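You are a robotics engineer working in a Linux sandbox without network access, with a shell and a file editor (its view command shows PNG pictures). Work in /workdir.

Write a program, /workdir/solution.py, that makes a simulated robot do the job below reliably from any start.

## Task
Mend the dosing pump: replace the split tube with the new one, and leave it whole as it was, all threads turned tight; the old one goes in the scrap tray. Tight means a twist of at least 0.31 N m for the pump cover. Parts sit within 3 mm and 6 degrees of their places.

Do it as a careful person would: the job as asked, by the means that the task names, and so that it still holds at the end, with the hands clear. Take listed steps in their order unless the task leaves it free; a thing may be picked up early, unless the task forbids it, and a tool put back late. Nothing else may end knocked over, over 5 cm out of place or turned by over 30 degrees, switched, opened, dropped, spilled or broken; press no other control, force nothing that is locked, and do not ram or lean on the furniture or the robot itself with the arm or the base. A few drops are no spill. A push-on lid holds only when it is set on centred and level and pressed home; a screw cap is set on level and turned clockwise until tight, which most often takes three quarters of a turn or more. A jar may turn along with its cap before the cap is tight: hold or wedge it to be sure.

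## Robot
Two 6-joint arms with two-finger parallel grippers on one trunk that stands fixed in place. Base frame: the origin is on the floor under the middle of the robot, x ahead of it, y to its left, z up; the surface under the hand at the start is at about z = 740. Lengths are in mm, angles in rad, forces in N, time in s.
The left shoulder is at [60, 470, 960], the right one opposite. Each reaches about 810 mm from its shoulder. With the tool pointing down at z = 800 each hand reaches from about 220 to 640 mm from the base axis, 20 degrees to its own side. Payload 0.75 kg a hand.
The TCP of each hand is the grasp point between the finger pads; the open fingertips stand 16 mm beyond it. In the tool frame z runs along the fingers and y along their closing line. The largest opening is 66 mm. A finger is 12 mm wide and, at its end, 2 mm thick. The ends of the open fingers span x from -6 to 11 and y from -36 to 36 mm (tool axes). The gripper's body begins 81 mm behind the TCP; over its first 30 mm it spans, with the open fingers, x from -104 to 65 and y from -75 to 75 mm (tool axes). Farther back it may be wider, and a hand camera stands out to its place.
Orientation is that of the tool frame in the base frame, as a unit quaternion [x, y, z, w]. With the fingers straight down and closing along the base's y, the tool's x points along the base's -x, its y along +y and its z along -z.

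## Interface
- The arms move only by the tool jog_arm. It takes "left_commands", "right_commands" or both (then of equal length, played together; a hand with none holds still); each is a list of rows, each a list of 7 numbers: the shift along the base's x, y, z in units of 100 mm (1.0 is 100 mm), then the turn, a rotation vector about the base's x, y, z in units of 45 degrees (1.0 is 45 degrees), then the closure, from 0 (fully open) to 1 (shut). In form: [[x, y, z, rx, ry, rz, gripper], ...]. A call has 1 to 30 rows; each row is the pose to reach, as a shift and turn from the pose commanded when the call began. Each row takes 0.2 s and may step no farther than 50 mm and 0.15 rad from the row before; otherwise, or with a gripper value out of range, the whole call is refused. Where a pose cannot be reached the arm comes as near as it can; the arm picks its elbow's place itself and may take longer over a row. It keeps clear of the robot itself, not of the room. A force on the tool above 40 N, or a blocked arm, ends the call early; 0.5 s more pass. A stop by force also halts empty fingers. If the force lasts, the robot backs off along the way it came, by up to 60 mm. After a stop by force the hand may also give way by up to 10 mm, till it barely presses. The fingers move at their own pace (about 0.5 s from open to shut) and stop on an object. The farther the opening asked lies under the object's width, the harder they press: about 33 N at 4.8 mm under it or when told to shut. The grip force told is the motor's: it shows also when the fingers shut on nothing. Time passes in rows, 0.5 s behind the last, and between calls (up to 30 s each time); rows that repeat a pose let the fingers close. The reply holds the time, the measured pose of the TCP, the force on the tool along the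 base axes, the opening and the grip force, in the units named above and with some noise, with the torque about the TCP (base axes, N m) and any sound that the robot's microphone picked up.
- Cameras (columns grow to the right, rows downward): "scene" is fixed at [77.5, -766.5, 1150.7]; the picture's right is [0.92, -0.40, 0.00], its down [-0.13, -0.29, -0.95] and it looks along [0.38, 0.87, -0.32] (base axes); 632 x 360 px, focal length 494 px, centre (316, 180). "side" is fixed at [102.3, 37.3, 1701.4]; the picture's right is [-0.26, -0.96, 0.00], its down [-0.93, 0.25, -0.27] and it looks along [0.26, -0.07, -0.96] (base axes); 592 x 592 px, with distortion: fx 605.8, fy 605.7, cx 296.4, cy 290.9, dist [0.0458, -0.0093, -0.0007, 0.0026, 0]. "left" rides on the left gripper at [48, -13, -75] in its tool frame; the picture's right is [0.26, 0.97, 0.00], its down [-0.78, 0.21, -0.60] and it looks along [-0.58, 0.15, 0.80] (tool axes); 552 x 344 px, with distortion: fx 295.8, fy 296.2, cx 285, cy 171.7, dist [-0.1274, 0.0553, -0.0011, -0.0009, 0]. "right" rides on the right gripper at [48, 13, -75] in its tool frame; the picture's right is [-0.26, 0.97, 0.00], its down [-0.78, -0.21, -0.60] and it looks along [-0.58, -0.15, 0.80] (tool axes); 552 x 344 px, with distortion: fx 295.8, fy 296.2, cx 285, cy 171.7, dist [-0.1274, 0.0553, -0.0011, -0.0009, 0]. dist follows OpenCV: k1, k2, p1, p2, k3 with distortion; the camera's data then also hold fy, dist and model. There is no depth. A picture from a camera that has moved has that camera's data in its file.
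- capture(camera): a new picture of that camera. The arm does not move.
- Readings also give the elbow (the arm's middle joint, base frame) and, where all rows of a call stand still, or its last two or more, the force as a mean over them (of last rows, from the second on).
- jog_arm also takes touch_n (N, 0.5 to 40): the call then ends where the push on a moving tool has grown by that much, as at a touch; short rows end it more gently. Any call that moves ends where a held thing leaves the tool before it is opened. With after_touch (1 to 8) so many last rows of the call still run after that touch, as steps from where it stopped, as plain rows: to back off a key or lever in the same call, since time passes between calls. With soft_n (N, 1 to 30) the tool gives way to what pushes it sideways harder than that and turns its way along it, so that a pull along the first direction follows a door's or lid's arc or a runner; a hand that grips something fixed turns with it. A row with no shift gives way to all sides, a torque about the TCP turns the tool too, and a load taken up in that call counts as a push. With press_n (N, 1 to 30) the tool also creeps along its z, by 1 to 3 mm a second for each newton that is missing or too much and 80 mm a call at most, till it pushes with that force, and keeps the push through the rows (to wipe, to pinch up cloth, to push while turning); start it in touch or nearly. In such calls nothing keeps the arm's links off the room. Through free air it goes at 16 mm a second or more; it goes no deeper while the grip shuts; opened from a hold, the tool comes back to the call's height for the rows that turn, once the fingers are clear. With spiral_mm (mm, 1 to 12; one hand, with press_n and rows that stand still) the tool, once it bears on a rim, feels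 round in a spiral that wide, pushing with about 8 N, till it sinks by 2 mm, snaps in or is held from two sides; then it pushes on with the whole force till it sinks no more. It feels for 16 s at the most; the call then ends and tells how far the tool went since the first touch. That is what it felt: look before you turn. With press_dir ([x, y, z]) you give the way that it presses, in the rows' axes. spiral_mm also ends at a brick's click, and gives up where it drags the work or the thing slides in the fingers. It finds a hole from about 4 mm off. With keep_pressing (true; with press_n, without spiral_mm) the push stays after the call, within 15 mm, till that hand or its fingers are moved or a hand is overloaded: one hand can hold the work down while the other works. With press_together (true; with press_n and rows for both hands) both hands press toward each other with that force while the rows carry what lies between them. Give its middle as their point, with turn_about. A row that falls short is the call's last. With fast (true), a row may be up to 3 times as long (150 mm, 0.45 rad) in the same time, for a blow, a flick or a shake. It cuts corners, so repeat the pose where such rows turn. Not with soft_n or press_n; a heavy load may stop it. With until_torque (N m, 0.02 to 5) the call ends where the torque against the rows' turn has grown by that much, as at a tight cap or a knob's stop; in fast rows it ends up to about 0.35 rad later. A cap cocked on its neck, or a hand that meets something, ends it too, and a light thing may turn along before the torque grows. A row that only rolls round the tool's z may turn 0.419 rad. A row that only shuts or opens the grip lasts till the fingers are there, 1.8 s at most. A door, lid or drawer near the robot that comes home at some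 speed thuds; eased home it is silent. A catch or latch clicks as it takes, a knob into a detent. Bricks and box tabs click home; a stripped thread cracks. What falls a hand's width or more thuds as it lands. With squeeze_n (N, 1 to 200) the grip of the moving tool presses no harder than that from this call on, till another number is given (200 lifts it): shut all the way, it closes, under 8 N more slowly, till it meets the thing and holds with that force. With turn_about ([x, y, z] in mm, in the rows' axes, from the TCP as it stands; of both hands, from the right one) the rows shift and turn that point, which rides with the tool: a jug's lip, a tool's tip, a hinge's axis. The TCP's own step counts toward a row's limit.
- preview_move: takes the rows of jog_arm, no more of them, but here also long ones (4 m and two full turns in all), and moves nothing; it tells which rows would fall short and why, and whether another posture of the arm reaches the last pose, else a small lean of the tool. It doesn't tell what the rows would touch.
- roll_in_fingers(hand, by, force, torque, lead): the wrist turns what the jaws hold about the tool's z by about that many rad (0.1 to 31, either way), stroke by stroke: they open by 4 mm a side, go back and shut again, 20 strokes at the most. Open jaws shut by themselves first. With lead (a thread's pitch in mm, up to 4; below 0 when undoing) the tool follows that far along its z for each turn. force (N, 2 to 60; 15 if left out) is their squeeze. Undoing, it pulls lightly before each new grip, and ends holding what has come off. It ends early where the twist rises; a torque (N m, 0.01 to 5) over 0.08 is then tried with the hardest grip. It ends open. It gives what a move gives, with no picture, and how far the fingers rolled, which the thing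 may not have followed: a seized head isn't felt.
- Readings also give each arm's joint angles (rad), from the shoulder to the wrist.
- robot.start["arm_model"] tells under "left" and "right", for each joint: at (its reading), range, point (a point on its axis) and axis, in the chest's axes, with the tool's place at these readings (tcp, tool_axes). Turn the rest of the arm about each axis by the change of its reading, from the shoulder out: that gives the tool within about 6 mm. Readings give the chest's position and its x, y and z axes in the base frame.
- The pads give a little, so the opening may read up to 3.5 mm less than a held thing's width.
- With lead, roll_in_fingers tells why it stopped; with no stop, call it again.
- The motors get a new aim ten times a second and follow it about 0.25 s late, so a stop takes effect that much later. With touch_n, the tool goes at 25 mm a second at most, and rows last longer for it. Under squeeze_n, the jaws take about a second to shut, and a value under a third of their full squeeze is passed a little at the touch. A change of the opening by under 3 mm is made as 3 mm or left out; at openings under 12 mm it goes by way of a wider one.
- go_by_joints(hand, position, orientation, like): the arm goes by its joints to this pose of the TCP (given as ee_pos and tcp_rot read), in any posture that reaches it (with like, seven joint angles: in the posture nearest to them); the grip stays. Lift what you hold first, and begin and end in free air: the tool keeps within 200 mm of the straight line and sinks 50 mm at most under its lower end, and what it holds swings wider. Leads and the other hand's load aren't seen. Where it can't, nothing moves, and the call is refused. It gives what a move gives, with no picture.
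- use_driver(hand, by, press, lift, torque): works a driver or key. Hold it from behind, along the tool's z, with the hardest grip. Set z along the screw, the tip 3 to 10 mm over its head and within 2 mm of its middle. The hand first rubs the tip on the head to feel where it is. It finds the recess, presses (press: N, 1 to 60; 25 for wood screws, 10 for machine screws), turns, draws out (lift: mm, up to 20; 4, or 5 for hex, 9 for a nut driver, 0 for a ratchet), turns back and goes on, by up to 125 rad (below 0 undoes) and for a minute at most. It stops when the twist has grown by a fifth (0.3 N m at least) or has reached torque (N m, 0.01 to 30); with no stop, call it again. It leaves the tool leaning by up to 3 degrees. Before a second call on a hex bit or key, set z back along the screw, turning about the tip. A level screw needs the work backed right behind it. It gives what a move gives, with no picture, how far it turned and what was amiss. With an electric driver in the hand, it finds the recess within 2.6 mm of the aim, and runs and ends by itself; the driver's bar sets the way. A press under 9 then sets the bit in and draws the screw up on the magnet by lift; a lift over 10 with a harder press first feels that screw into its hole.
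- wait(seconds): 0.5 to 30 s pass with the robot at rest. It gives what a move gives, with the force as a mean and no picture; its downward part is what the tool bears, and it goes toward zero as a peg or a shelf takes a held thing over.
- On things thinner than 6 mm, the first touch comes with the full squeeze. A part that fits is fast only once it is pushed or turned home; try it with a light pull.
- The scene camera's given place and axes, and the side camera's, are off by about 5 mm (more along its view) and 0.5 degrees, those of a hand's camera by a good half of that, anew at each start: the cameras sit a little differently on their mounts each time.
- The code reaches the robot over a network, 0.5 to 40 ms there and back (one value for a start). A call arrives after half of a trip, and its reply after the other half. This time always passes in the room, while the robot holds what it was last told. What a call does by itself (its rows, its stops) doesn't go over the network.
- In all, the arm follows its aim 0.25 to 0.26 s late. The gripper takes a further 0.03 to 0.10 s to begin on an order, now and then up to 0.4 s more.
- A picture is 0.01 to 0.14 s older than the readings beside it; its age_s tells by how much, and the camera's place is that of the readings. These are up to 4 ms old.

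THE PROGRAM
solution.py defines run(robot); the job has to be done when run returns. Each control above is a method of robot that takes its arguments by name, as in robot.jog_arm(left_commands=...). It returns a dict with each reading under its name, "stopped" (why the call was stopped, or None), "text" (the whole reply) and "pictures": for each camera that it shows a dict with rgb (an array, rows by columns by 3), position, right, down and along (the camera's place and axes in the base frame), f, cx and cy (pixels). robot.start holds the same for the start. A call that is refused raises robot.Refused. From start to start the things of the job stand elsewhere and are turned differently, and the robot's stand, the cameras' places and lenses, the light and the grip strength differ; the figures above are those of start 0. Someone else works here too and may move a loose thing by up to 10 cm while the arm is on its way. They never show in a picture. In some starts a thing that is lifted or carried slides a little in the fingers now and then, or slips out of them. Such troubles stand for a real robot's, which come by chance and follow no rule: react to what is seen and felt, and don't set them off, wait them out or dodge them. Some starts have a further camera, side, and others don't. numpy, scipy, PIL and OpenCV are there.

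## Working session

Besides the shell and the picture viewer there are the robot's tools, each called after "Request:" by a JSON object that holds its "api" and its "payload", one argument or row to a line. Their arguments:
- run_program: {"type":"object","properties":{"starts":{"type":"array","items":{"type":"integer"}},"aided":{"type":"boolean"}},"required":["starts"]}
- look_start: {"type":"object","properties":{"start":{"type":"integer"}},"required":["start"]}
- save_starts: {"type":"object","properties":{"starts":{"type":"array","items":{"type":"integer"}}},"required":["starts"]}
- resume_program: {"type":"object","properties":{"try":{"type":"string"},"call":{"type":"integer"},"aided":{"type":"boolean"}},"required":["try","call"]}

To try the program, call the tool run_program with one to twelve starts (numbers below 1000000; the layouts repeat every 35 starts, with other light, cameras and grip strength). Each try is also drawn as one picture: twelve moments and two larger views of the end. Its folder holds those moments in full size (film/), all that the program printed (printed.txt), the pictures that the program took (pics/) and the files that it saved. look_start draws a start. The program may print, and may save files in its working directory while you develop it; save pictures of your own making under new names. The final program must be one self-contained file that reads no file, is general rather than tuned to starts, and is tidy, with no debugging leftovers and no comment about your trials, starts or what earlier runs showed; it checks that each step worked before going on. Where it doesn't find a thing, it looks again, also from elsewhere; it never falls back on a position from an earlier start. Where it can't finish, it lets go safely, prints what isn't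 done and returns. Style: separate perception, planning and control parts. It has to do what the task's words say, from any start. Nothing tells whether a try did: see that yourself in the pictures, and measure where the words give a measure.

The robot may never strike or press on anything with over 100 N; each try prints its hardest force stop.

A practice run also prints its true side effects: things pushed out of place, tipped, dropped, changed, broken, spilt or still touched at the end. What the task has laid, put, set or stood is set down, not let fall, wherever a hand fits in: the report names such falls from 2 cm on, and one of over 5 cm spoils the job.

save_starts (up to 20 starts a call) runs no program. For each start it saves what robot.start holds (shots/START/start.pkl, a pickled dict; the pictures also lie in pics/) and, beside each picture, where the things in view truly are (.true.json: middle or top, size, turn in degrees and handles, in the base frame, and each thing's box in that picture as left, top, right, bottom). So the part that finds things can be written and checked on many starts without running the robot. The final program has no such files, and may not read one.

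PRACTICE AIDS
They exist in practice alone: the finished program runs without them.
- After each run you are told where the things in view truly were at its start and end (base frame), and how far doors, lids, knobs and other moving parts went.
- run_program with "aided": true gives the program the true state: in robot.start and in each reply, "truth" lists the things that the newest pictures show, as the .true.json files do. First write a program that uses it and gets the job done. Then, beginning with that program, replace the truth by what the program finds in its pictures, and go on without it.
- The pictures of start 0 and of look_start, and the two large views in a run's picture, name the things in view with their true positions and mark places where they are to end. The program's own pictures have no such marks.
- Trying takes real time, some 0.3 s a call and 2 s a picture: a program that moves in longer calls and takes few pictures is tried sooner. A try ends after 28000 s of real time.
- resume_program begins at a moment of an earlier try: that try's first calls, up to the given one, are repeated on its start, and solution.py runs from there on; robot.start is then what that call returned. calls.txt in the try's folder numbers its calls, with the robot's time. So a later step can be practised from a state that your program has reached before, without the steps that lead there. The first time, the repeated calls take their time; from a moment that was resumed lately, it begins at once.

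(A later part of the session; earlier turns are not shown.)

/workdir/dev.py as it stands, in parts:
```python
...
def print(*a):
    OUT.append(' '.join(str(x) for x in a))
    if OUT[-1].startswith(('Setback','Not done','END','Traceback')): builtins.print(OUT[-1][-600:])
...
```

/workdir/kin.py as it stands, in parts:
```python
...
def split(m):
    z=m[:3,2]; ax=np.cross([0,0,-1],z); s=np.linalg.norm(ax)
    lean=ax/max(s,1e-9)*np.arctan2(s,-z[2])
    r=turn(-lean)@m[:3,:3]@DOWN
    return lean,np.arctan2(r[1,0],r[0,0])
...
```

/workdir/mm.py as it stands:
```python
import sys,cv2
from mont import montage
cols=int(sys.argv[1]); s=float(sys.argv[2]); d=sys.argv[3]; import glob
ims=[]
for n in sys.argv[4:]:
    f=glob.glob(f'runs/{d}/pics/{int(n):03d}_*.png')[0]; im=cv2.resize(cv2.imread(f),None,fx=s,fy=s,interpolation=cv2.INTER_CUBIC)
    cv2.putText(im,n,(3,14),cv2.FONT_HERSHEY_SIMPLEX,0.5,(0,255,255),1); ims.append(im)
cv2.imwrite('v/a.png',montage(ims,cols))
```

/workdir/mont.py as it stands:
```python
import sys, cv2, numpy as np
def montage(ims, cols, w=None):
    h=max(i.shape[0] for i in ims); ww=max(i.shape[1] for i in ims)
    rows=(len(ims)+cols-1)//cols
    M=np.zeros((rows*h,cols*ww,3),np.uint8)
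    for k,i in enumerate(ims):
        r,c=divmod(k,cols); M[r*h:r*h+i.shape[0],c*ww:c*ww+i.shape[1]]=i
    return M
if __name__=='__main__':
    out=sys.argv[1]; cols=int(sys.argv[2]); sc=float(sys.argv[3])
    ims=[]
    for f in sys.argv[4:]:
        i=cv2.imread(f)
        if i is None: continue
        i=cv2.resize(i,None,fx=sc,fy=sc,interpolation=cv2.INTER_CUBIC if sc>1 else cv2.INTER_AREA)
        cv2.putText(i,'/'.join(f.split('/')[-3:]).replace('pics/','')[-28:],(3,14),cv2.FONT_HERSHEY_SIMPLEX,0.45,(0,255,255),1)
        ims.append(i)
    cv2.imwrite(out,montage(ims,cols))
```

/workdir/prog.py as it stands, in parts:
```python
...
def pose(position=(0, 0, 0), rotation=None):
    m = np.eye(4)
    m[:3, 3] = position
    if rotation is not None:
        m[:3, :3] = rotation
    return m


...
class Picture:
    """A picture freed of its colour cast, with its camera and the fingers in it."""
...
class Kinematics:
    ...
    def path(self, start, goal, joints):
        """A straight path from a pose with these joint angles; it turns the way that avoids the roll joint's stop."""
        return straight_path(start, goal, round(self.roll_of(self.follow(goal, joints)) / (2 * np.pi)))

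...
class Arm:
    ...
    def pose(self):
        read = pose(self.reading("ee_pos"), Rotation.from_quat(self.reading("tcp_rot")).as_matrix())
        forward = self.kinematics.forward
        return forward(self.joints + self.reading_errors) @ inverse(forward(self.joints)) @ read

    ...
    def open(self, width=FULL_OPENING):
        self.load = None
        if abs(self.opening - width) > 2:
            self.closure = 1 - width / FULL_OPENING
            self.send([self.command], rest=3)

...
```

Request:
{"api": "run_program", "payload": {
  "starts": [187,188,189,190,191,192,193,194,195,196,197,198]
}}

```text
start 187: the program ran to its end; ended at 492 s after 337 calls; force stops 0; side effects: none; picture: runs/061_start187/film.png
truly, at the start (base frame, mm): dosing pump middle [424.0, -17.0, 789.0], turned -104.0 degrees; new tube middle [399.0, 127.0, 760.0], turned -94.0 degrees; pump rotor middle [438.0, -21.0, 825.0], turned -104.0 degrees; pump cover middle [438.0, -21.0, 849.0], turned -104.0 degrees; split tube middle [412.0, -14.0, 822.0], turned -104.0 degrees; scrap tray top [432.0, -184.0, 749.0], turned -94.0 degrees; scrap tray middle [432.0, -184.0, 760.0], turned -94.0 degrees; service tray middle [454.0, -37.0, 748.0], turned -94.0 degrees; blue coupling middle [411.0, -441.0, 748.0], turned 0.0 degrees; red coupling middle [497.0, -431.0, 748.0], turned 0.0 degrees; detergent pack middle [615.0, -454.0, 822.0], turned -90.0 degrees; pump leaflet middle [735.0, 44.0, 873.0], turned -92.0 degrees
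truly, at the end (base frame, mm): dosing pump middle [425.0, -16.0, 789.0], turned -104.0 degrees; new tube middle [415.0, -13.0, 822.0], turned -105.0 degrees; pump rotor middle [439.0, -20.0, 825.0], turned -106.0 degrees; pump cover middle [439.0, -20.0, 850.0], turned -108.0 degrees; split tube middle [432.0, -183.0, 764.0], turned -96.0 degrees; scrap tray top [433.0, -183.0, 749.0], turned -94.0 degrees; blue coupling middle [411.0, -441.0, 748.0], turned 0.0 degrees; scrap tray middle [433.0, -183.0, 760.0], turned -94.0 degrees; red coupling middle [368.0, -551.0, 748.0], turned 0.0 degrees; red coupling middle [497.0, -431.0, 748.0], turned 0.0 degrees; black plug middle [325.0, -583.0, 748.0], turned -180.0 degrees; detergent pack middle [615.0, -454.0, 822.0], turned -90.0 degrees; rinse aid pack middle [615.0, -555.0, 822.0], turned -90.0 degrees
Done: find the parts.
Done: take the cover off.
Done: take the rotor out.
Done: put the split tube in the scrap tray.
Done: fit the new tube.
Done: fit the rotor.
Setback: the cover is not where it was.
Done: screw the cover on tight.

start 188: the program ran to its end; ended at 472 s after 326 calls; force stops 0; side effects: none; picture: runs/061_start188/film.png
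truly, at the start (base frame, mm): dosing pump middle [390.0, 31.0, 789.0], turned -101.0 degrees; new tube middle [467.0, 174.0, 760.0], turned -96.0 degrees; pump rotor middle [405.0, 28.0, 825.0], turned -101.0 degrees; pump cover middle [405.0, 28.0, 849.0], turned -101.0 degrees; split tube middle [378.0, 33.0, 822.0], turned -101.0 degrees; scrap tray top [392.0, -137.0, 749.0], turned -90.0 degrees; scrap tray middle [392.0, -137.0, 760.0], turned -90.0 degrees; service tray middle [403.0, 10.0, 748.0], turned -90.0 degrees; blue coupling middle [361.0, -391.0, 748.0], turned 0.0 degrees; red coupling middle [447.0, -381.0, 748.0], turned 0.0 degrees; detergent pack middle [564.0, -404.0, 822.0], turned -90.0 degrees
truly, at the end (base frame, mm): dosing pump middle [392.0, 31.0, 789.0], turned -100.0 degrees; new tube middle [382.0, 32.0, 822.0], turned -99.0 degrees; pump rotor middle [407.0, 28.0, 825.0], turned -98.0 degrees; pump cover middle [407.0, 28.0, 850.0], turned -98.0 degrees; split tube middle [393.0, -140.0, 764.0], turned -90.0 degrees; scrap tray top [393.0, -138.0, 749.0], turned -90.0 degrees; blue coupling middle [361.0, -391.0, 748.0], turned 0.0 degrees; red coupling middle [447.0, -381.0, 748.0], turned 0.0 degrees; red coupling middle [318.0, -501.0, 748.0], turned 0.0 degrees; detergent pack middle [564.0, -404.0, 822.0], turned -90.0 degrees; black plug middle [275.0, -533.0, 748.0], turned 180.0 degrees; scrap tray middle [393.0, -138.0, 760.0], turned -90.0 degrees; blue coupling middle [404.0, -551.0, 748.0], turned 0.0 degrees; rinse aid pack middle [564.0, -505.0, 822.0], turned -90.0 degrees; blue hose middle [362.0, -625.0, 744.0]; red hose middle [447.0, -615.0, 744.0]
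Done: find the parts.
Done: take the cover off.
Done: take the rotor out.
Done: put the split tube in the scrap tray.
Done: fit the new tube.
Done: fit the rotor.
Done: screw the cover on tight.

start 189: the program ran to its end; ended at 511 s after 362 calls; force stops 1, the hardest at 40 N; side effects: none; picture: runs/061_start189/film.png
truly, at the start (base frame, mm): dosing pump middle [428.0, 22.0, 789.0], turned -85.0 degrees; new tube middle [334.0, 134.0, 760.0], turned -86.0 degrees; pump rotor middle [443.0, 23.0, 825.0], turned -85.0 degrees; pump cover middle [443.0, 23.0, 849.0], turned -85.0 degrees; split tube middle [416.0, 20.0, 822.0], turned -85.0 degrees; scrap tray top [412.0, -170.0, 749.0], turned -86.0 degrees; scrap tray middle [412.0, -170.0, 760.0], turned -86.0 degrees; service tray middle [412.0, -21.0, 748.0], turned -86.0 degrees; blue coupling middle [361.0, -391.0, 748.0], turned 0.0 degrees; red coupling middle [447.0, -381.0, 748.0], turned 0.0 degrees; detergent pack middle [564.0, -404.0, 822.0], turned -90.0 degrees
truly, at the end (base frame, mm): dosing pump middle [429.0, 20.0, 789.0], turned -85.0 degrees; new tube middle [419.0, 20.0, 822.0], turned -85.0 degrees; pump rotor middle [444.0, 22.0, 825.0], turned -86.0 degrees; pump cover middle [444.0, 22.0, 850.0], turned -80.0 degrees; split tube middle [411.0, -169.0, 764.0], turned -87.0 degrees; scrap tray top [413.0, -170.0, 749.0], turned -86.0 degrees; blue coupling middle [361.0, -391.0, 748.0], turned 0.0 degrees; red coupling middle [318.0, -501.0, 748.0], turned 0.0 degrees; red coupling middle [447.0, -381.0, 748.0], turned 0.0 degrees; black plug middle [275.0, -533.0, 748.0], turned 180.0 degrees; detergent pack middle [564.0, -404.0, 822.0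], turned -90.0 degrees; scrap tray middle [413.0, -170.0, 760.0], turned -86.0 degrees; blue coupling middle [404.0, -551.0, 748.0], turned 0.0 degrees; rinse aid pack middle [564.0, -505.0, 822.0], turned -90.0 degrees; blue hose middle [362.0, -625.0, 744.0]; red hose middle [447.0, -615.0, 744.0]
Done: find the parts.
Done: take the cover off.
Done: take the rotor out.
Done: put the split tube in the scrap tray.
Done: fit the new tube.
Done: fit the rotor.
Setback: the left hand met something.
Done: screw the cover on tight.

start 190: the program ran to its end; ended at 475 s after 334 calls; force stops 0; side effects: none; picture: runs/061_start190/film.png
truly, at the start (base frame, mm): dosing pump middle [501.0, -83.0, 789.0], turned -78.0 degrees; new tube middle [397.0, 52.0, 760.0], turned -90.0 degrees; pump rotor middle [515.0, -80.0, 825.0], turned -78.0 degrees; pump cover middle [515.0, -80.0, 849.0], turned -78.0 degrees; split tube middle [489.0, -86.0, 822.0], turned -78.0 degrees; scrap tray top [455.0, -255.0, 749.0], turned -90.0 degrees; service tray middle [465.0, -107.0, 748.0], turned -90.0 degrees; scrap tray middle [455.0, -255.0, 760.0], turned -90.0 degrees
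truly, at the end (base frame, mm): dosing pump middle [503.0, -82.0, 789.0], turned -78.0 degrees; new tube middle [493.0, -84.0, 822.0], turned -78.0 degrees; pump rotor middle [517.0, -79.0, 825.0], turned -78.0 degrees; pump cover middle [517.0, -79.0, 849.0], turned -86.0 degrees; split tube middle [456.0, -255.0, 764.0], turned -91.0 degrees; scrap tray top [456.0, -255.0, 749.0], turned -90.0 degrees; scrap tray middle [456.0, -255.0, 760.0], turned -90.0 degrees; blue coupling middle [411.0, -491.0, 748.0], turned 0.0 degrees; red coupling middle [497.0, -481.0, 748.0], turned 0.0 degrees; red coupling middle [368.0, -601.0, 748.0], turned 0.0 degrees; black plug middle [325.0, -633.0, 748.0], turned 180.0 degrees; service tray middle [466.0, -107.0, 748.0], turned -90.0 degrees; detergent pack middle [614.0, -505.0, 822.0], turned -90.0 degrees; blue coupling middle [454.0, -651.0, 748.0], turned 0.0 degrees
Done: find the parts.
Done: take the cover off.
Done: take the rotor out.
Done: put the split tube in the scrap tray.
Done: fit the new tube.
Done: fit the rotor.
Done: screw the cover on tight.

start 191: the program ran to its end; ended at 482 s after 329 calls; force stops 0; side effects: none; picture: runs/061_start191/film.png
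truly, at the start (base frame, mm): dosing pump middle [459.0, 163.0, 789.0], turned -97.0 degrees; new tube middle [385.0, 291.0, 760.0], turned -91.0 degrees; pump rotor middle [474.0, 161.0, 825.0], turned -97.0 degrees; pump cover middle [474.0, 161.0, 849.0], turned -97.0 degrees; split tube middle [447.0, 164.0, 822.0], turned -97.0 degrees; scrap tray top [435.0, -18.0, 749.0], turned -91.0 degrees; scrap tray middle [435.0, -18.0, 760.0], turned -91.0 degrees; service tray middle [449.0, 129.0, 748.0], turned -91.0 degrees; blue coupling middle [411.0, -291.0, 748.0], turned 0.0 degrees
truly, at the end (base frame, mm): dosing pump middle [459.0, 161.0, 789.0], turned -98.0 degrees; new tube middle [449.0, 162.0, 822.0], turned -97.0 degrees; pump rotor middle [474.0, 158.0, 825.0], turned -98.0 degrees; pump cover middle [474.0, 159.0, 850.0], turned -96.0 degrees; split tube middle [431.0, -18.0, 764.0], turned -90.0 degrees; scrap tray top [436.0, -20.0, 749.0], turned -91.0 degrees; red coupling middle [368.0, -401.0, 748.0], turned 0.0 degrees; black plug middle [325.0, -433.0, 748.0], turned -180.0 degrees; blue coupling middle [411.0, -291.0, 748.0], turned 0.0 degrees; blue coupling middle [454.0, -451.0, 748.0], turned 0.0 degrees; red coupling middle [497.0, -281.0, 748.0], turned 0.0 degrees; blue hose middle [412.0, -525.0, 744.0]; detergent pack middle [615.0, -304.0, 822.0], turned -90.0 degrees; rinse aid pack middle [615.0, -405.0, 822.0], turned -90.0 degrees; red hose middle [497.0, -515.0, 744.0]; service tray middle [449.0, 128.0, 748.0], turned -91.0 degrees
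Done: find the parts.
Done: take the cover off.
Done: take the rotor out.
Done: put the split tube in the scrap tray.
Done: fit the new tube.
Done: fit the rotor.
Done: screw the cover on tight.

start 192: the program ran to its end; ended at 548 s after 390 calls; force stops 0; side effects: none; picture: runs/061_start192/film.png
truly, at the start (base frame, mm): dosing pump middle [405.0, 26.0, 789.0], turned -73.0 degrees; new tube middle [376.0, 162.0, 760.0], turned -88.0 degrees; pump rotor middle [420.0, 31.0, 825.0], turned -73.0 degrees; pump cover middle [420.0, 31.0, 849.0], turned -73.0 degrees; split tube middle [394.0, 23.0, 822.0], turned -73.0 degrees; scrap tray top [443.0, -144.0, 749.0], turned -88.0 degrees; service tray middle [449.0, 5.0, 748.0], turned -88.0 degrees; scrap tray middle [443.0, -144.0, 760.0], turned -88.0 degrees; blue coupling middle [411.0, -441.0, 748.0], turned 0.0 degrees
truly, at the end (base frame, mm): dosing pump middle [406.0, 24.0, 789.0], turned -72.0 degrees; new tube middle [396.0, 21.0, 822.0], turned -73.0 degrees; pump rotor middle [420.0, 29.0, 825.0], turned -70.0 degrees; pump cover middle [421.0, 29.0, 850.0], turned -71.0 degrees; split tube middle [447.0, -147.0, 764.0], turned -89.0 degrees; scrap tray top [444.0, -145.0, 749.0], turned -88.0 degrees; blue coupling middle [411.0, -441.0, 748.0], turned 0.0 degrees; red coupling middle [368.0, -551.0, 748.0], turned 0.0 degrees; red coupling middle [497.0, -431.0, 748.0], turned 0.0 degrees; black plug middle [325.0, -583.0, 748.0], turned 180.0 degrees; scrap tray middle [444.0, -145.0, 760.0], turned -88.0 degrees; detergent pack middle [614.0, -454.0, 822.0], turned -90.0 degrees; blue coupling middle [454.0, -601.0, 748.0], turned 0.0 degrees; rinse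 aid pack middle [614.0, -555.0, 822.0], turned -90.0 degrees
Done: find the parts.
Done: take the cover off.
Done: take the rotor out.
Done: put the split tube in the scrap tray.
Setback: the new tube is not where it was.
Done: fit the new tube.
Done: fit the rotor.
Done: screw the cover on tight.

start 193: the program ran to its end; ended at 511 s after 353 calls; force stops 0; side effects: none; picture: runs/061_start193/film.png
truly, at the start (base frame, mm): dosing pump middle [421.0, 28.0, 789.0], turned -70.0 degrees; new tube middle [393.0, 169.0, 760.0], turned -93.0 degrees; pump rotor middle [436.0, 33.0, 825.0], turned -70.0 degrees; pump cover middle [436.0, 33.0, 849.0], turned -70.0 degrees; split tube middle [410.0, 24.0, 822.0], turned -70.0 degrees; scrap tray top [432.0, -141.0, 749.0], turned -93.0 degrees; scrap tray middle [432.0, -141.0, 760.0], turned -93.0 degrees; service tray middle [451.0, 6.0, 748.0], turned -93.0 degrees; blue coupling middle [411.0, -391.0, 748.0], turned 0.0 degrees; red coupling middle [497.0, -381.0, 748.0], turned 0.0 degrees; detergent pack middle [614.0, -404.0, 822.0], turned -90.0 degrees
truly, at the end (base frame, mm): dosing pump middle [422.0, 27.0, 789.0], turned -70.0 degrees; new tube middle [412.0, 23.0, 822.0], turned -69.0 degrees; pump rotor middle [436.0, 32.0, 825.0], turned -70.0 degrees; pump cover middle [437.0, 32.0, 850.0], turned -65.0 degrees; split tube middle [431.0, -149.0, 764.0], turned -94.0 degrees; scrap tray top [433.0, -142.0, 749.0], turned -93.0 degrees; blue coupling middle [411.0, -391.0, 748.0], turned 0.0 degrees; red coupling middle [368.0, -501.0, 748.0], turned 0.0 degrees; black plug middle [325.0, -533.0, 748.0], turned 180.0 degrees; red coupling middle [497.0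, -381.0, 748.0], turned 0.0 degrees; scrap tray middle [433.0, -142.0, 760.0], turned -93.0 degrees; blue coupling middle [454.0, -551.0, 748.0], turned 0.0 degrees; detergent pack middle [614.0, -404.0, 822.0], turned -90.0 degrees; rinse aid pack middle [614.0, -505.0, 822.0], turned -90.0 degrees; blue hose middle [412.0, -625.0, 744.0]; red hose middle [497.0, -615.0, 744.0]
Done: find the parts.
Done: take the cover off.
Done: take the rotor out.
Done: put the split tube in the scrap tray.
Setback: the new tube is not where it was.
Done: fit the new tube.
Done: fit the rotor.
Done: screw the cover on tight.

start 194: the program ran to its end; ended at 499 s after 356 calls; force stops 0; side effects: none; picture: runs/061_start194/film.png
truly, at the start (base frame, mm): dosing pump middle [372.0, 53.0, 789.0], turned -91.0 degrees; new tube middle [350.0, 186.0, 760.0], turned -93.0 degrees; pump rotor middle [387.0, 52.0, 825.0], turned -91.0 degrees; pump cover middle [387.0, 52.0, 849.0], turned -91.0 degrees; split tube middle [360.0, 53.0, 822.0], turned -91.0 degrees; scrap tray top [389.0, -125.0, 749.0], turned -93.0 degrees; scrap tray middle [389.0, -125.0, 760.0], turned -93.0 degrees; service tray middle [408.0, 22.0, 748.0], turned -93.0 degrees; pump leaflet middle [685.0, 109.0, 873.0], turned -89.0 degrees; blue coupling middle [361.0, -391.0, 748.0], turned 0.0 degrees; red coupling middle [447.0, -381.0, 748.0], turned 0.0 degrees; detergent pack middle [564.0, -404.0, 822.0], turned -90.0 degrees
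truly, at the end (base frame, mm): dosing pump middle [373.0, 52.0, 789.0], turned -91.0 degrees; new tube middle [363.0, 52.0, 822.0], turned -90.0 degrees; pump rotor middle [388.0, 52.0, 825.0], turned -90.0 degrees; pump cover middle [388.0, 52.0, 850.0], turned -87.0 degrees; split tube middle [388.0, -129.0, 764.0], turned -94.0 degrees; scrap tray top [390.0, -126.0, 749.0], turned -93.0 degrees; blue coupling middle [361.0, -391.0, 748.0], turned 0.0 degrees; red coupling middle [447.0, -381.0, 748.0], turned 0.0 degrees; red coupling middle [318.0, -501.0, 748.0], turned 0.0 degrees; detergent pack middle [564.0, -404.0, 822.0], turned -90.0 degrees; black plug middle [275.0, -533.0, 748.0], turned 180.0 degrees; blue coupling middle [404.0, -551.0, 748.0], turned 0.0 degrees; rinse aid pack middle [564.0, -505.0, 822.0], turned -90.0 degrees; scrap tray middle [390.0, -126.0, 760.0], turned -93.0 degrees; blue hose middle [362.0, -625.0, 744.0]; red hose middle [447.0, -615.0, 744.0]
Done: find the parts.
Done: take the cover off.
Done: take the rotor out.
Done: put the split tube in the scrap tray.
Done: fit the new tube.
Done: fit the rotor.
Done: screw the cover on tight.

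start 195: the program ran to its end; ended at 460 s after 323 calls; force stops 1, the hardest at 40 N; side effects: none; picture: runs/061_start195/film.png
truly, at the start (base frame, mm): dosing pump middle [369.0, -96.0, 789.0], turned -95.0 degrees; new tube middle [343.0, 39.0, 760.0], turned -92.0 degrees; pump rotor middle [384.0, -97.0, 825.0], turned -95.0 degrees; pump cover middle [384.0, -97.0, 849.0], turned -95.0 degrees; split tube middle [357.0, -95.0, 822.0], turned -95.0 degrees; scrap tray top [387.0, -271.0, 749.0], turned -92.0 degrees; detergent pack middle [564.0, -505.0, 822.0], turned -90.0 degrees; red coupling middle [447.0, -481.0, 748.0], turned 0.0 degrees; scrap tray middle [387.0, -271.0, 760.0], turned -92.0 degrees; blue coupling middle [361.0, -491.0, 748.0], turned 0.0 degrees; rinse aid pack middle [564.0, -606.0, 822.0], turned -90.0 degrees; service tray middle [403.0, -124.0, 748.0], turned -92.0 degrees; red coupling middle [318.0, -601.0, 748.0], turned 0.0 degrees; blue coupling middle [404.0, -651.0, 748.0], turned 0.0 degrees; black plug middle [275.0, -633.0, 748.0], turned 180.0 degrees
truly, at the end (base frame, mm): dosing pump middle [370.0, -98.0, 789.0], turned -101.0 degrees; new tube middle [359.0, -95.0, 822.0], turned -100.0 degrees; pump rotor middle [385.0, -100.0, 825.0], turned -101.0 degrees; pump cover middle [385.0, -100.0, 850.0], turned -103.0 degrees; split tube middle [385.0, -272.0, 764.0], turned -93.0 degrees; scrap tray top [388.0, -271.0, 749.0], turned -92.0 degrees; scrap tray middle [388.0, -271.0, 760.0], turned -92.0 degrees; blue coupling middle [361.0, -491.0, 748.0], turned 0.0 degrees; red coupling middle [447.0, -481.0, 748.0], turned 0.0 degrees; detergent pack middle [564.0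, -505.0, 822.0], turned -90.0 degrees; service tray middle [404.0, -124.0, 748.0], turned -92.0 degrees; red coupling middle [318.0, -601.0, 748.0], turned 0.0 degrees; black plug middle [275.0, -633.0, 748.0], turned 180.0 degrees; rinse aid pack middle [564.0, -606.0, 822.0], turned -90.0 degrees; blue coupling middle [404.0, -651.0, 748.0], turned 0.0 degrees
Done: find the parts.
Done: take the cover off.
Done: take the rotor out.
Done: put the split tube in the scrap tray.
Done: fit the new tube.
Done: fit the rotor.
Done: screw the cover on tight.

start 196: the program ran to its end; ended at 516 s after 371 calls; force stops 0; side effects: none; picture: runs/061_start196/film.png
truly, at the start (base frame, mm): dosing pump middle [387.0, 2.0, 789.0], turned -84.0 degrees; new tube middle [345.0, 160.0, 760.0], turned -92.0 degrees; pump rotor middle [402.0, 4.0, 825.0], turned -84.0 degrees; pump cover middle [402.0, 4.0, 849.0], turned -84.0 degrees; split tube middle [375.0, 1.0, 822.0], turned -84.0 degrees; scrap tray top [390.0, -150.0, 749.0], turned -92.0 degrees; scrap tray middle [390.0, -150.0, 760.0], turned -92.0 degrees; service tray middle [406.0, -3.0, 748.0], turned -92.0 degrees; blue coupling middle [361.0, -391.0, 748.0], turned 0.0 degrees; pump leaflet middle [713.0, 58.0, 873.0], turned -102.0 degrees; detergent pack middle [564.0, -404.0, 822.0], turned -90.0 degrees; red coupling middle [318.0, -501.0, 748.0], turned 0.0 degrees
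truly, at the end (base frame, mm): dosing pump middle [388.0, 1.0, 789.0], turned -84.0 degrees; new tube middle [378.0, 0.0, 822.0], turned -84.0 degrees; pump rotor middle [403.0, 3.0, 825.0], turned -84.0 degrees; pump cover middle [403.0, 3.0, 850.0], turned -79.0 degrees; split tube middle [389.0, -157.0, 764.0], turned -93.0 degrees; scrap tray top [390.0, -151.0, 749.0], turned -92.0 degrees; blue coupling middle [361.0, -391.0, 748.0], turned 0.0 degrees; red coupling middle [447.0, -381.0, 748.0], turned 0.0 degrees; red coupling middle [318.0, -501.0, 748.0], turned 0.0 degrees; detergent pack middle [564.0, -404.0, 822.0], turned -90.0 degrees; black plug middle [275.0, -533.0, 748.0], turned 180.0 degrees; scrap tray middle [390.0, -151.0, 760.0], turned -92.0 degrees; blue coupling middle [404.0, -551.0, 748.0], turned 0.0 degrees; rinse aid pack middle [564.0, -505.0, 822.0], turned -90.0 degrees; blue hose middle [362.0, -625.0, 744.0]; red hose middle [447.0, -615.0, 744.0]
Done: find the parts.
Done: take the cover off.
Done: take the rotor out.
Done: put the split tube in the scrap tray.
Done: fit the new tube.
Done: fit the rotor.
Done: screw the cover on tight.

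start 197: the program ran to its end; ended at 468 s after 326 calls; force stops 0; side effects: none; picture: runs/061_start197/film.png
truly, at the start (base frame, mm): dosing pump middle [368.0, 13.0, 789.0], turned -81.0 degrees; new tube middle [431.0, 155.0, 760.0], turned -77.0 degrees; pump rotor middle [383.0, 16.0, 825.0], turned -81.0 degrees; pump cover middle [383.0, 16.0, 849.0], turned -81.0 degrees; split tube middle [356.0, 11.0, 822.0], turned -81.0 degrees; scrap tray top [404.0, -166.0, 749.0], turned -86.0 degrees; scrap tray middle [404.0, -166.0, 760.0], turned -86.0 degrees; service tray middle [405.0, -17.0, 748.0], turned -86.0 degrees; blue coupling middle [361.0, -391.0, 748.0], turned 0.0 degrees; red coupling middle [447.0, -381.0, 748.0], turned 0.0 degrees; detergent pack middle [564.0, -404.0, 822.0], turned -90.0 degrees
truly, at the end (base frame, mm): dosing pump middle [370.0, 13.0, 789.0], turned -80.0 degrees; new tube middle [360.0, 12.0, 822.0], turned -81.0 degrees; pump rotor middle [385.0, 16.0, 825.0], turned -80.0 degrees; pump cover middle [385.0, 16.0, 850.0], turned -75.0 degrees; split tube middle [407.0, -169.0, 764.0], turned -87.0 degrees; scrap tray top [405.0, -167.0, 749.0], turned -86.0 degrees; blue coupling middle [361.0, -391.0, 748.0], turned 0.0 degrees; red coupling middle [447.0, -381.0, 748.0], turned 0.0 degrees; red coupling middle [318.0, -501.0, 748.0], turned 0.0 degrees; black plug middle [275.0, -533.0, 748.0], turned 180.0 degrees; detergent pack middle [564.0, -404.0, 822.0], turned -90.0 degrees; scrap tray middle [405.0, -167.0, 760.0], turned -86.0 degrees; blue coupling middle [404.0, -551.0, 748.0], turned 0.0 degrees; rinse aid pack middle [564.0, -505.0, 822.0], turned -90.0 degrees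; blue hose middle [362.0, -625.0, 744.0]; red hose middle [447.0, -615.0, 744.0]
Done: find the parts.
Done: take the cover off.
Done: take the rotor out.
Done: put the split tube in the scrap tray.
Done: fit the new tube.
Done: fit the rotor.
Done: screw the cover on tight.

start 198: the program ran to its end; ended at 574 s after 386 calls; force stops 0; side effects: none; picture: runs/061_start198/film.png
truly, at the start (base frame, mm): dosing pump middle [452.0, -26.0, 789.0], turned -87.0 degrees; new tube middle [388.0, 139.0, 760.0], turned 82.0 degrees; pump rotor middle [467.0, -25.0, 825.0], turned -87.0 degrees; pump cover middle [467.0, -25.0, 849.0], turned -87.0 degrees; split tube middle [440.0, -27.0, 822.0], turned -87.0 degrees; scrap tray top [390.0, -187.0, 749.0], turned -91.0 degrees; scrap tray middle [390.0, -187.0, 760.0], turned -91.0 degrees; service tray middle [403.0, -40.0, 748.0], turned -91.0 degrees; blue coupling middle [361.0, -391.0, 748.0], turned 0.0 degrees; red coupling middle [447.0, -381.0, 748.0], turned 0.0 degrees; pump leaflet middle [684.0, -1.0, 873.0], turned -85.0 degrees; detergent pack middle [564.0, -404.0, 822.0], turned -90.0 degrees
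truly, at the end (base frame, mm): dosing pump middle [458.0, -27.0, 789.0], turned -85.0 degrees; new tube middle [447.0, -28.0, 822.0], turned -84.0 degrees; pump rotor middle [472.0, -26.0, 825.0], turned -85.0 degrees; pump cover middle [472.0, -26.0, 850.0], turned -86.0 degrees; split tube middle [392.0, -185.0, 764.0], turned -92.0 degrees; scrap tray top [393.0, -185.0, 749.0], turned -91.0 degrees; blue coupling middle [361.0, -391.0, 748.0], turned 0.0 degrees; red coupling middle [318.0, -501.0, 748.0], turned 0.0 degrees; red coupling middle [447.0, -381.0, 748.0], turned 0.0 degrees; detergent pack middle [564.0, -404.0, 822.0], turned -90.0 degrees; black plug middle [275.0, -533.0, 748.0], turned 180.0 degrees; scrap tray middle [393.0, -185.0, 760.0], turned -91.0 degrees; blue coupling middle [404.0, -551.0, 748.0], turned 0.0 degrees; rinse aid pack middle [564.0, -505.0, 822.0], turned -90.0 degrees; blue hose middle [362.0, -625.0, 744.0]; red hose middle [447.0, -615.0, 744.0]
Done: find the parts.
Done: take the cover off.
Done: take the rotor out.
Done: put the split tube in the scrap tray.
Done: fit the new tube.
Done: fit the rotor.
Done: screw the cover on tight.
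```

```bash
cd /workdir && ls runs/061_start189; grep -n -i "stop\|force" runs/061_start189/calls.txt | head; grep -n -i "stop\|force" runs/061_start195/calls.txt | head; ls runs/061_start189/film; ls runs/061_start189/pics | grep png | tail -32 | tr '\n' ' '; grep capture runs/061_start189/calls.txt | tail -22 | tr '\n' ';'
```

```text
calls.txt
film
film.png
pics
printed.txt
solution.py
00_0s.png
01_24s.png
02_47s.png
03_78s.png
04_101s.png
05_129s.png
06_166s.png
07_207s.png
08_257s.png
09_335s.png
10_415s.png
11_511s.png
223_left.png 229_left.png 235_left.png 238_left.png 240_left.png 246_left.png 250_left.png 256_left.png 260_left.png 275_left.png 277_left.png 282_left.png 288_left.png 293_left.png 297_left.png 307_left.png 312_left.png 313_left.png 316_left.png 320_left.png 324_left.png 334_left.png 337_left.png 343_left.png 345_left.png 352_left.png 354_left.png 358_left.png 365_left.png 370_left.png 388_left.png 392_left.png 239 345.6 s capture;244 350.4 s capture;249 355.1 s capture;254 360.1 s capture;258 363.5 s capture;267 378.8 s capture;272 385.0 s capture;273 385.3 s capture;276 388.6 s capture;279 393.5 s capture;283 397.6 s capture;293 410.9 s capture;296 413.4 s capture;301 418.3 s capture;303 419.7 s capture;310 427.7 s capture;312 429.4 s capture;316 433.8 s capture;322 440.6 s capture;327 446.3 s capture;344 483.7 s capture;348 487.9 s capture;
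```

View /workdir/runs/061_start189/film.png

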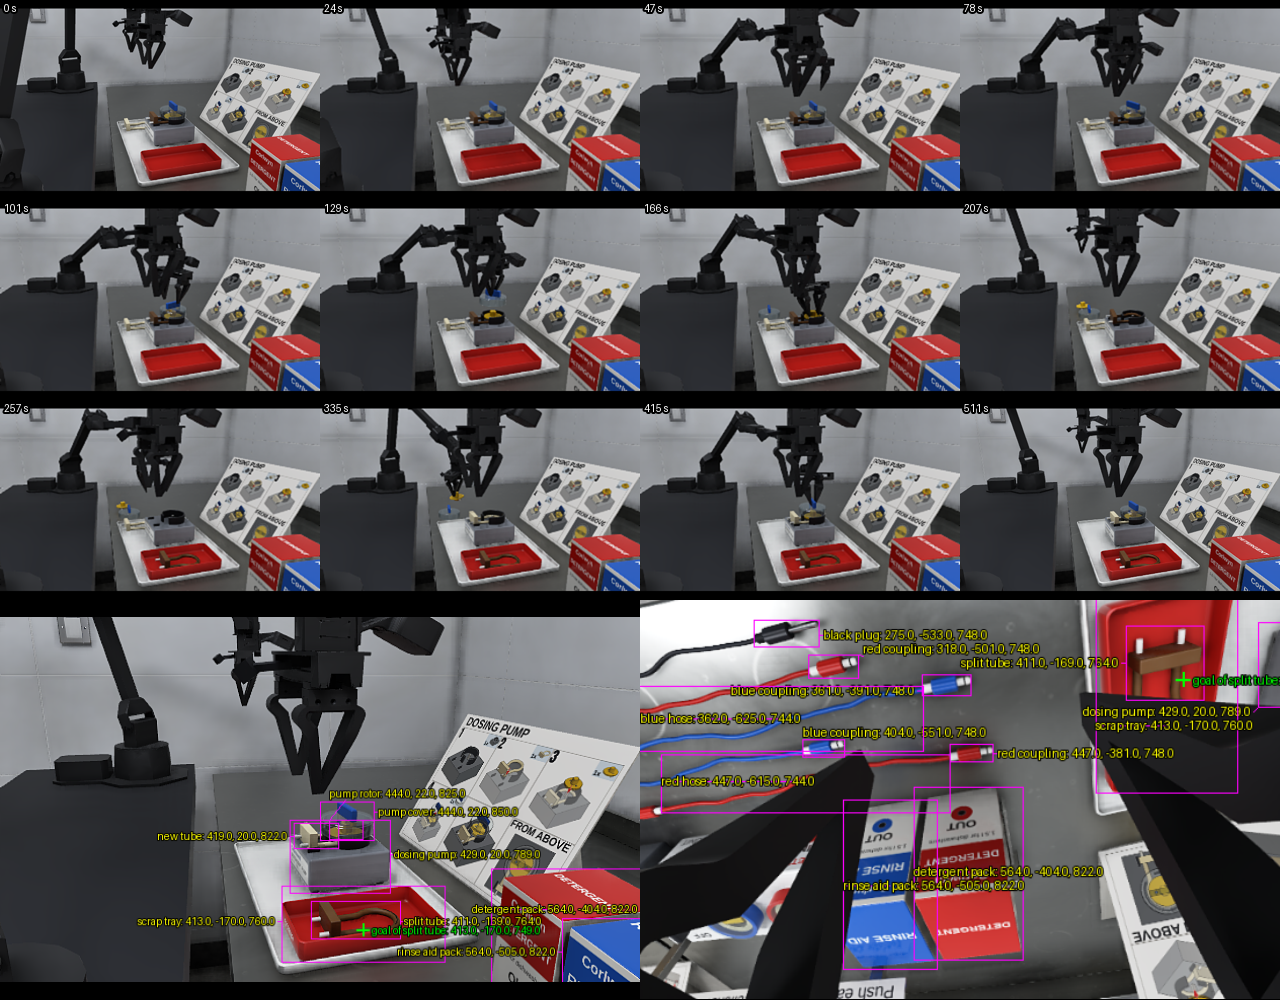

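```bash
cd /workdir && sed -n 283,330p runs/061_start189/calls.txt | tr '\n' ';'; python3 mm.py 4 0.6 061_start189 324 334 337 343 345 352 354 358 365 370 388 392
```

```text
283 397.6 s capture;284 398.8 s jog_arm;285 399.9 s jog_arm;286 401.1 s jog_arm;287 402.8 s jog_arm;288 404.1 s jog_arm;289 406.1 s jog_arm;290 407.6 s jog_arm;291 409.8 s jog_arm;292 410.9 s jog_arm;293 410.9 s capture;294 412.2 s jog_arm;295 413.4 s jog_arm;296 413.4 s capture;297 414.9 s jog_arm;298 416.0 s jog_arm;299 417.2 s jog_arm;300 418.3 s jog_arm;301 418.3 s capture;302 419.7 s jog_arm;303 419.7 s capture;304 420.8 s jog_arm;305 421.7 s jog_arm;306 423.3 s jog_arm;307 424.8 s jog_arm;308 426.3 s jog_arm;309 427.7 s jog_arm;310 427.7 s capture;311 429.4 s jog_arm;312 429.4 s capture;313 430.7 s jog_arm;314 432.2 s jog_arm;315 433.8 s jog_arm;316 433.8 s capture;317 435.1 s jog_arm;318 436.4 s jog_arm;319 437.9 s jog_arm;320 439.3 s jog_arm;321 440.6 s jog_arm;322 440.6 s capture;323 441.9 s jog_arm;324 443.5 s jog_arm;325 445.1 s jog_arm;326 446.2 s jog_arm;327 446.3 s capture;328 447.4 s jog_arm;329 448.6 s jog_arm;330 450.3 s jog_arm;
```

View /workdir/v/a.png

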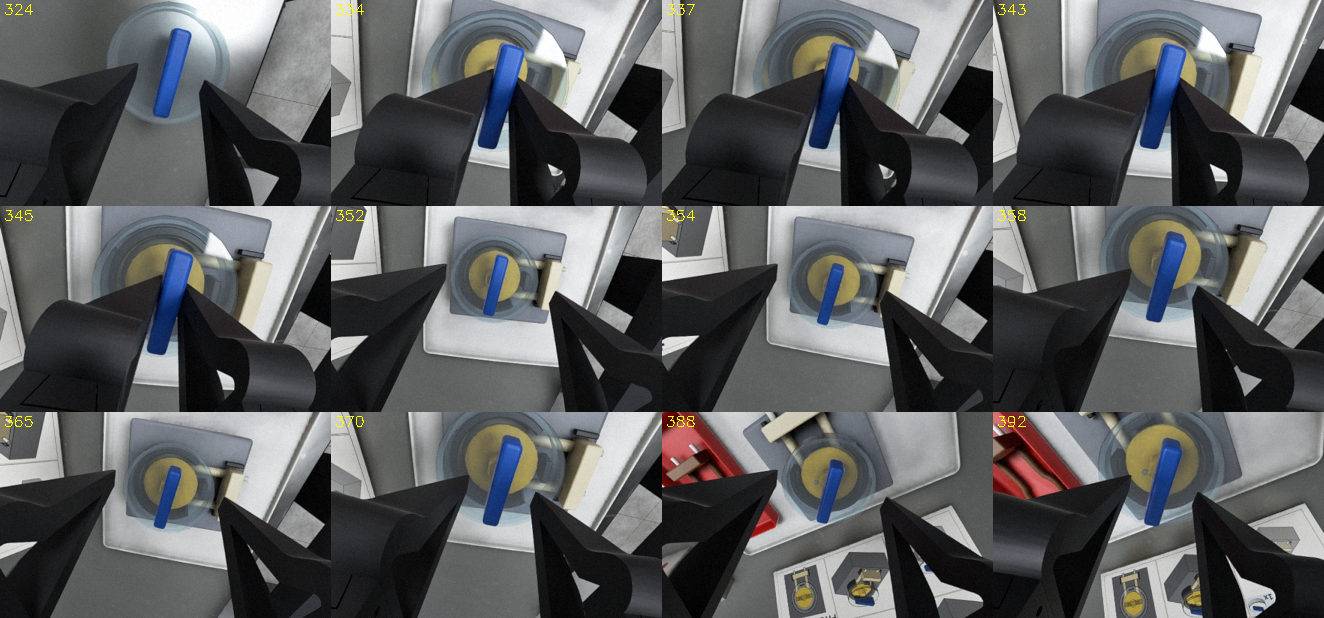

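```bash
cd /workdir && cat > solution.py <<'EOF'
def run(robot):
    s = robot.start
    print(s.get("stopped"))
    for k in ("left_ee_pos", "left_ft_force", "left_moment", "left_width", "left_joint angles", "right_ee_pos", "right_ft_force"):
        print(k, s.get(k))
EOF
```

```text
(no output)
```

Request:
{"api": "resume_program", "payload": {
  "try": "061_start189",
  "call": 317
}}

```text
start 189: the program ran to its end; ended at 435 s after 0 calls; force stops 1, the hardest at 40 N; side effects: pump cover is still touched; picture: runs/062_start189/film.png
truly, at the start (base frame, mm): dosing pump middle [428.0, 22.0, 789.0], turned -85.0 degrees; new tube middle [334.0, 134.0, 760.0], turned -86.0 degrees; pump rotor middle [443.0, 23.0, 825.0], turned -85.0 degrees; pump cover middle [443.0, 23.0, 849.0], turned -85.0 degrees; split tube middle [416.0, 20.0, 822.0], turned -85.0 degrees; scrap tray top [412.0, -170.0, 749.0], turned -86.0 degrees; scrap tray middle [412.0, -170.0, 760.0], turned -86.0 degrees; service tray middle [412.0, -21.0, 748.0], turned -86.0 degrees; blue coupling middle [361.0, -391.0, 748.0], turned 0.0 degrees; red coupling middle [447.0, -381.0, 748.0], turned 0.0 degrees; detergent pack middle [564.0, -404.0, 822.0], turned -90.0 degrees
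truly, at the end (base frame, mm): dosing pump middle [429.0, 21.0, 789.0], turned -85.0 degrees; new tube middle [419.0, 20.0, 822.0], turned -85.0 degrees; pump rotor middle [444.0, 23.0, 825.0], turned -86.0 degrees; pump cover middle [444.0, 23.0, 853.0], turned -92.0 degrees; split tube middle [410.0, -169.0, 764.0], turned -87.0 degrees; scrap tray top [412.0, -170.0, 749.0], turned -86.0 degrees; service tray middle [413.0, -22.0, 748.0], turned -86.0 degrees; scrap tray middle [412.0, -170.0, 760.0], turned -86.0 degrees; pump leaflet middle [730.0, -5.0, 873.0], turned -85.0 degrees; blue coupling middle [361.0, -391.0, 748.0], turned 0.0 degrees; red coupling middle [318.0, -501.0, 748.0], turned 0.0 degrees; red coupling middle [447.0, -381.0, 748.0], turned 0.0 degrees; black plug middle [275.0, -533.0, 748.0], turned 180.0 degrees; detergent pack middle [564.0, -404.0, 822.0], turned -90.0 degrees; blue coupling middle [404.0, -551.0, 748.0], turned 0.0 degrees; rinse aid pack middle [564.0, -505.0, 822.0], turned -90.0 degrees
stopped in row 3 (left hand): the force on the tool passed its limit at 40 N (the readings are from after the stop); the commanded pose is now the measured one
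left_ee_pos [443.9, 25.8, 873.7]
left_ft_force [3.6, -4.0, 3.5]
left_moment [-0.01, -0.15, 0.08]
left_width 39.4
left_joint angles [0.836, 1.021, 0.0, 0.525, 0.066, 1.593, 2.41]
right_ee_pos [302.0, -360.3, 1031.1]
right_ft_force [0.0, -0.1, 0.4]
```

Request:
{"api": "resume_program", "payload": {
  "try": "061_start189",
  "call": 318
}}

```text
start 189: the program ran to its end; ended at 436 s after 0 calls; force stops 1, the hardest at 40 N; side effects: none; picture: runs/063_start189/film.png
truly, at the start (base frame, mm): dosing pump middle [428.0, 22.0, 789.0], turned -85.0 degrees; new tube middle [334.0, 134.0, 760.0], turned -86.0 degrees; pump rotor middle [443.0, 23.0, 825.0], turned -85.0 degrees; pump cover middle [443.0, 23.0, 849.0], turned -85.0 degrees; split tube middle [416.0, 20.0, 822.0], turned -85.0 degrees; scrap tray top [412.0, -170.0, 749.0], turned -86.0 degrees; scrap tray middle [412.0, -170.0, 760.0], turned -86.0 degrees; service tray middle [412.0, -21.0, 748.0], turned -86.0 degrees; blue coupling middle [361.0, -391.0, 748.0], turned 0.0 degrees; red coupling middle [447.0, -381.0, 748.0], turned 0.0 degrees; detergent pack middle [564.0, -404.0, 822.0], turned -90.0 degrees
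truly, at the end (base frame, mm): dosing pump middle [429.0, 21.0, 789.0], turned -85.0 degrees; new tube middle [419.0, 20.0, 822.0], turned -85.0 degrees; pump rotor middle [444.0, 23.0, 825.0], turned -86.0 degrees; pump cover middle [444.0, 23.0, 853.0], turned -91.0 degrees; split tube middle [410.0, -169.0, 764.0], turned -87.0 degrees; scrap tray top [412.0, -170.0, 749.0], turned -86.0 degrees; service tray middle [413.0, -22.0, 748.0], turned -86.0 degrees; scrap tray middle [412.0, -170.0, 760.0], turned -86.0 degrees; pump leaflet middle [730.0, -5.0, 873.0], turned -85.0 degrees; blue coupling middle [361.0, -391.0, 748.0], turned 0.0 degrees; red coupling middle [318.0, -501.0, 748.0], turned 0.0 degrees; red coupling middle [447.0, -381.0, 748.0], turned 0.0 degrees; black plug middle [275.0, -533.0, 748.0], turned 180.0 degrees; detergent pack middle [564.0, -404.0, 822.0], turned -90.0 degrees; blue coupling middle [404.0, -551.0, 748.0], turned 0.0 degrees; rinse aid pack middle [564.0, -505.0, 822.0], turned -90.0 degrees
None
left_ee_pos [444.3, 25.2, 903.9]
left_ft_force [12.4, -13.6, -0.1]
left_moment [-0.03, 0.03, 0.03]
left_width 39.9
left_joint angles [0.836, 0.998, 0.0, 0.469, 0.068, 1.648, 2.41]
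right_ee_pos [302.0, -360.3, 1031.1]
right_ft_force [0.0, -0.1, 0.4]
```

```bash
cd /workdir && cat > cv3_.py <<'EOF'
from tools import *
import json
def load(f):
    d=json.load(open(f[:-4]+'.json')); d['rgb']=cv2.imread(f)[...,::-1]
    cam=pose(d['position'],Rotation.from_matrix(np.transpose([d['right'],d['down'],d['along']])).as_matrix())
    return Picture(d,cam,[])
run=sys.argv[1]
fs=sorted((f for f in glob.glob(f'runs/{run}/pics/*.png') if '/000_' not in f),key=lambda f:int(os.path.basename(f).split('_')[0]))
calls=[l.split() for l in open(f'runs/{run}/calls.txt') if 'capture' in l]
print(len(fs),len(calls))
print(' '.join(f"{c[0]}:{os.path.basename(f)[:5]}@{c[1]}" for f,c in zip(fs,calls)))
EOF
python3 cv3_.py 061_start195; awk '{d=$2-p; p=$2; printf "%s:%.1f ", $1, d}' runs/061_start195/calls.txt | cut -c1000-3000
```

```text
68 68
3:004_r@7.1 5:006_r@10.7 7:009_r@13.8 9:011_r@17.0 12:015_l@22.8 14:018_l@26.2 16:020_l@28.3 19:024_r@34.0 21:026_r@35.8 23:029_r@39.3 26:033_l@45.1 28:035_l@47.3 31:039_r@51.9 33:041_r@54.0 35:044_r@58.4 39:049_r@63.9 53:067_r@91.9 58:073_r@97.2 67:084_r@109.0 73:091_r@117.3 82:102_r@131.4 84:104_r@133.5 87:108_r@138.8 91:112_r@143.1 101:124_r@156.8 108:132_r@169.3 117:143_r@183.7 120:146_r@189.6 123:149_r@192.7 129:156_r@200.4 139:167_r@213.8 143:172_r@219.4 147:176_r@224.5 152:182_r@229.8 161:192_r@241.2 164:195_r@243.6 167:198_r@246.3 172:203_r@251.0 178:210_r@256.8 180:212_r@257.9 182:214_r@259.2 188:220_r@266.3 192:225_r@271.2 197:230_r@281.3 200:234_r@284.3 208:243_r@298.4 210:245_r@299.8 215:250_r@304.6 220:255_r@309.3 222:257_r@310.7 225:260_r@313.2 230:266_r@321.7 235:271_r@327.6 236:272_r@327.9 240:277_r@336.2 243:280_r@341.7 247:284_r@345.8 258:296_r@360.5 261:299_r@363.0 266:304_r@367.9 271:310_r@372.7 274:313_r@375.2 276:315_r@376.6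 282:321_r@383.7 284:323_r@385.7 289:328_r@391.0 305:346_r@424.5 310:351_r@429.9
:0.0 140:1.7 141:2.5 142:1.3 143:0.1 144:1.5 145:1.8 146:1.7 147:0.1 148:1.6 149:1.4 150:1.1 151:1.1 152:0.1 153:1.2 154:1.1 155:1.1 156:1.2 157:1.9 158:1.8 159:1.9 160:1.1 161:0.1 162:1.2 163:1.2 164:0.0 165:1.5 166:1.1 167:0.1 168:1.2 169:1.2 170:1.1 171:1.1 172:0.1 173:1.3 174:1.1 175:1.3 176:1.2 177:0.9 178:0.0 179:1.1 180:0.0 181:1.3 182:0.0 183:1.3 184:1.6 185:1.3 186:1.5 187:1.4 188:0.0 189:2.0 190:1.5 191:1.3 192:0.1 193:1.6 194:5.8 195:0.9 196:1.7 197:0.1 198:1.6 199:1.3 200:0.1 201:1.2 202:1.7 203:1.5 204:4.2 205:1.3 206:3.0 207:1.2 208:0.0 209:1.4 210:0.0 211:1.3 212:1.1 213:1.2 214:1.1 215:0.1 216:1.3 217:1.1 218:1.2 219:1.1 220:0.0 221:1.4 222:0.0 223:1.4 224:1.1 225:0.0 226:5.0 227:0.9 228:0.9 229:1.7 230:0.0 231:1.7 232:1.4 233:1.5 234:1.3 235:0.0 236:0.3 237:1.6 238:5.8 239:0.9 240:0.0 241:3.7 242:1.7 243:0.1 244:1.5 245:1.4 246:1.1 247:0.1 248:1.1 249:1.2 250:1.7 251:1.3 252:1.3 253:1.1 254:2.1 255:1.6 256:2.1 257:1.1 258:0.1 259:1.3 260:1.1 261:0.1 262:1.5 263:1.1 264:1.2 265:1.1 266:0.0 267:1.4 268:1.1 269:1.2 270:1.1 271:0.0 272:1.4 273:1.1 274:0.0 275:1.4 276:0.0 277:1.2 278:1.5 279:1.5 280:1.6 281:1.3 282:0.0 283:1.9 284:0.1 285:1.3 286:1.5 287:1.3 288:1.2 289:0.0 290:1.2 291:1.1 292:1.1 293:1.2 294:1.7 295:1.0 296:0.9 297:8.5 298:4.2 299:1.5 300:1.3 301:1.6 302:1.3 303:5.7 304:1.2 305:0.0 306:1.3 307:1.6 308:1.3 309:1.1 310:0.1 311:1.1 312:1.2 313:1.1 314:1.1 315:1.8 316:0.9 317:7.7 318:4.9 319:1.1 320:1.5 321:1.4 322:1.3 323:4.6 
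```

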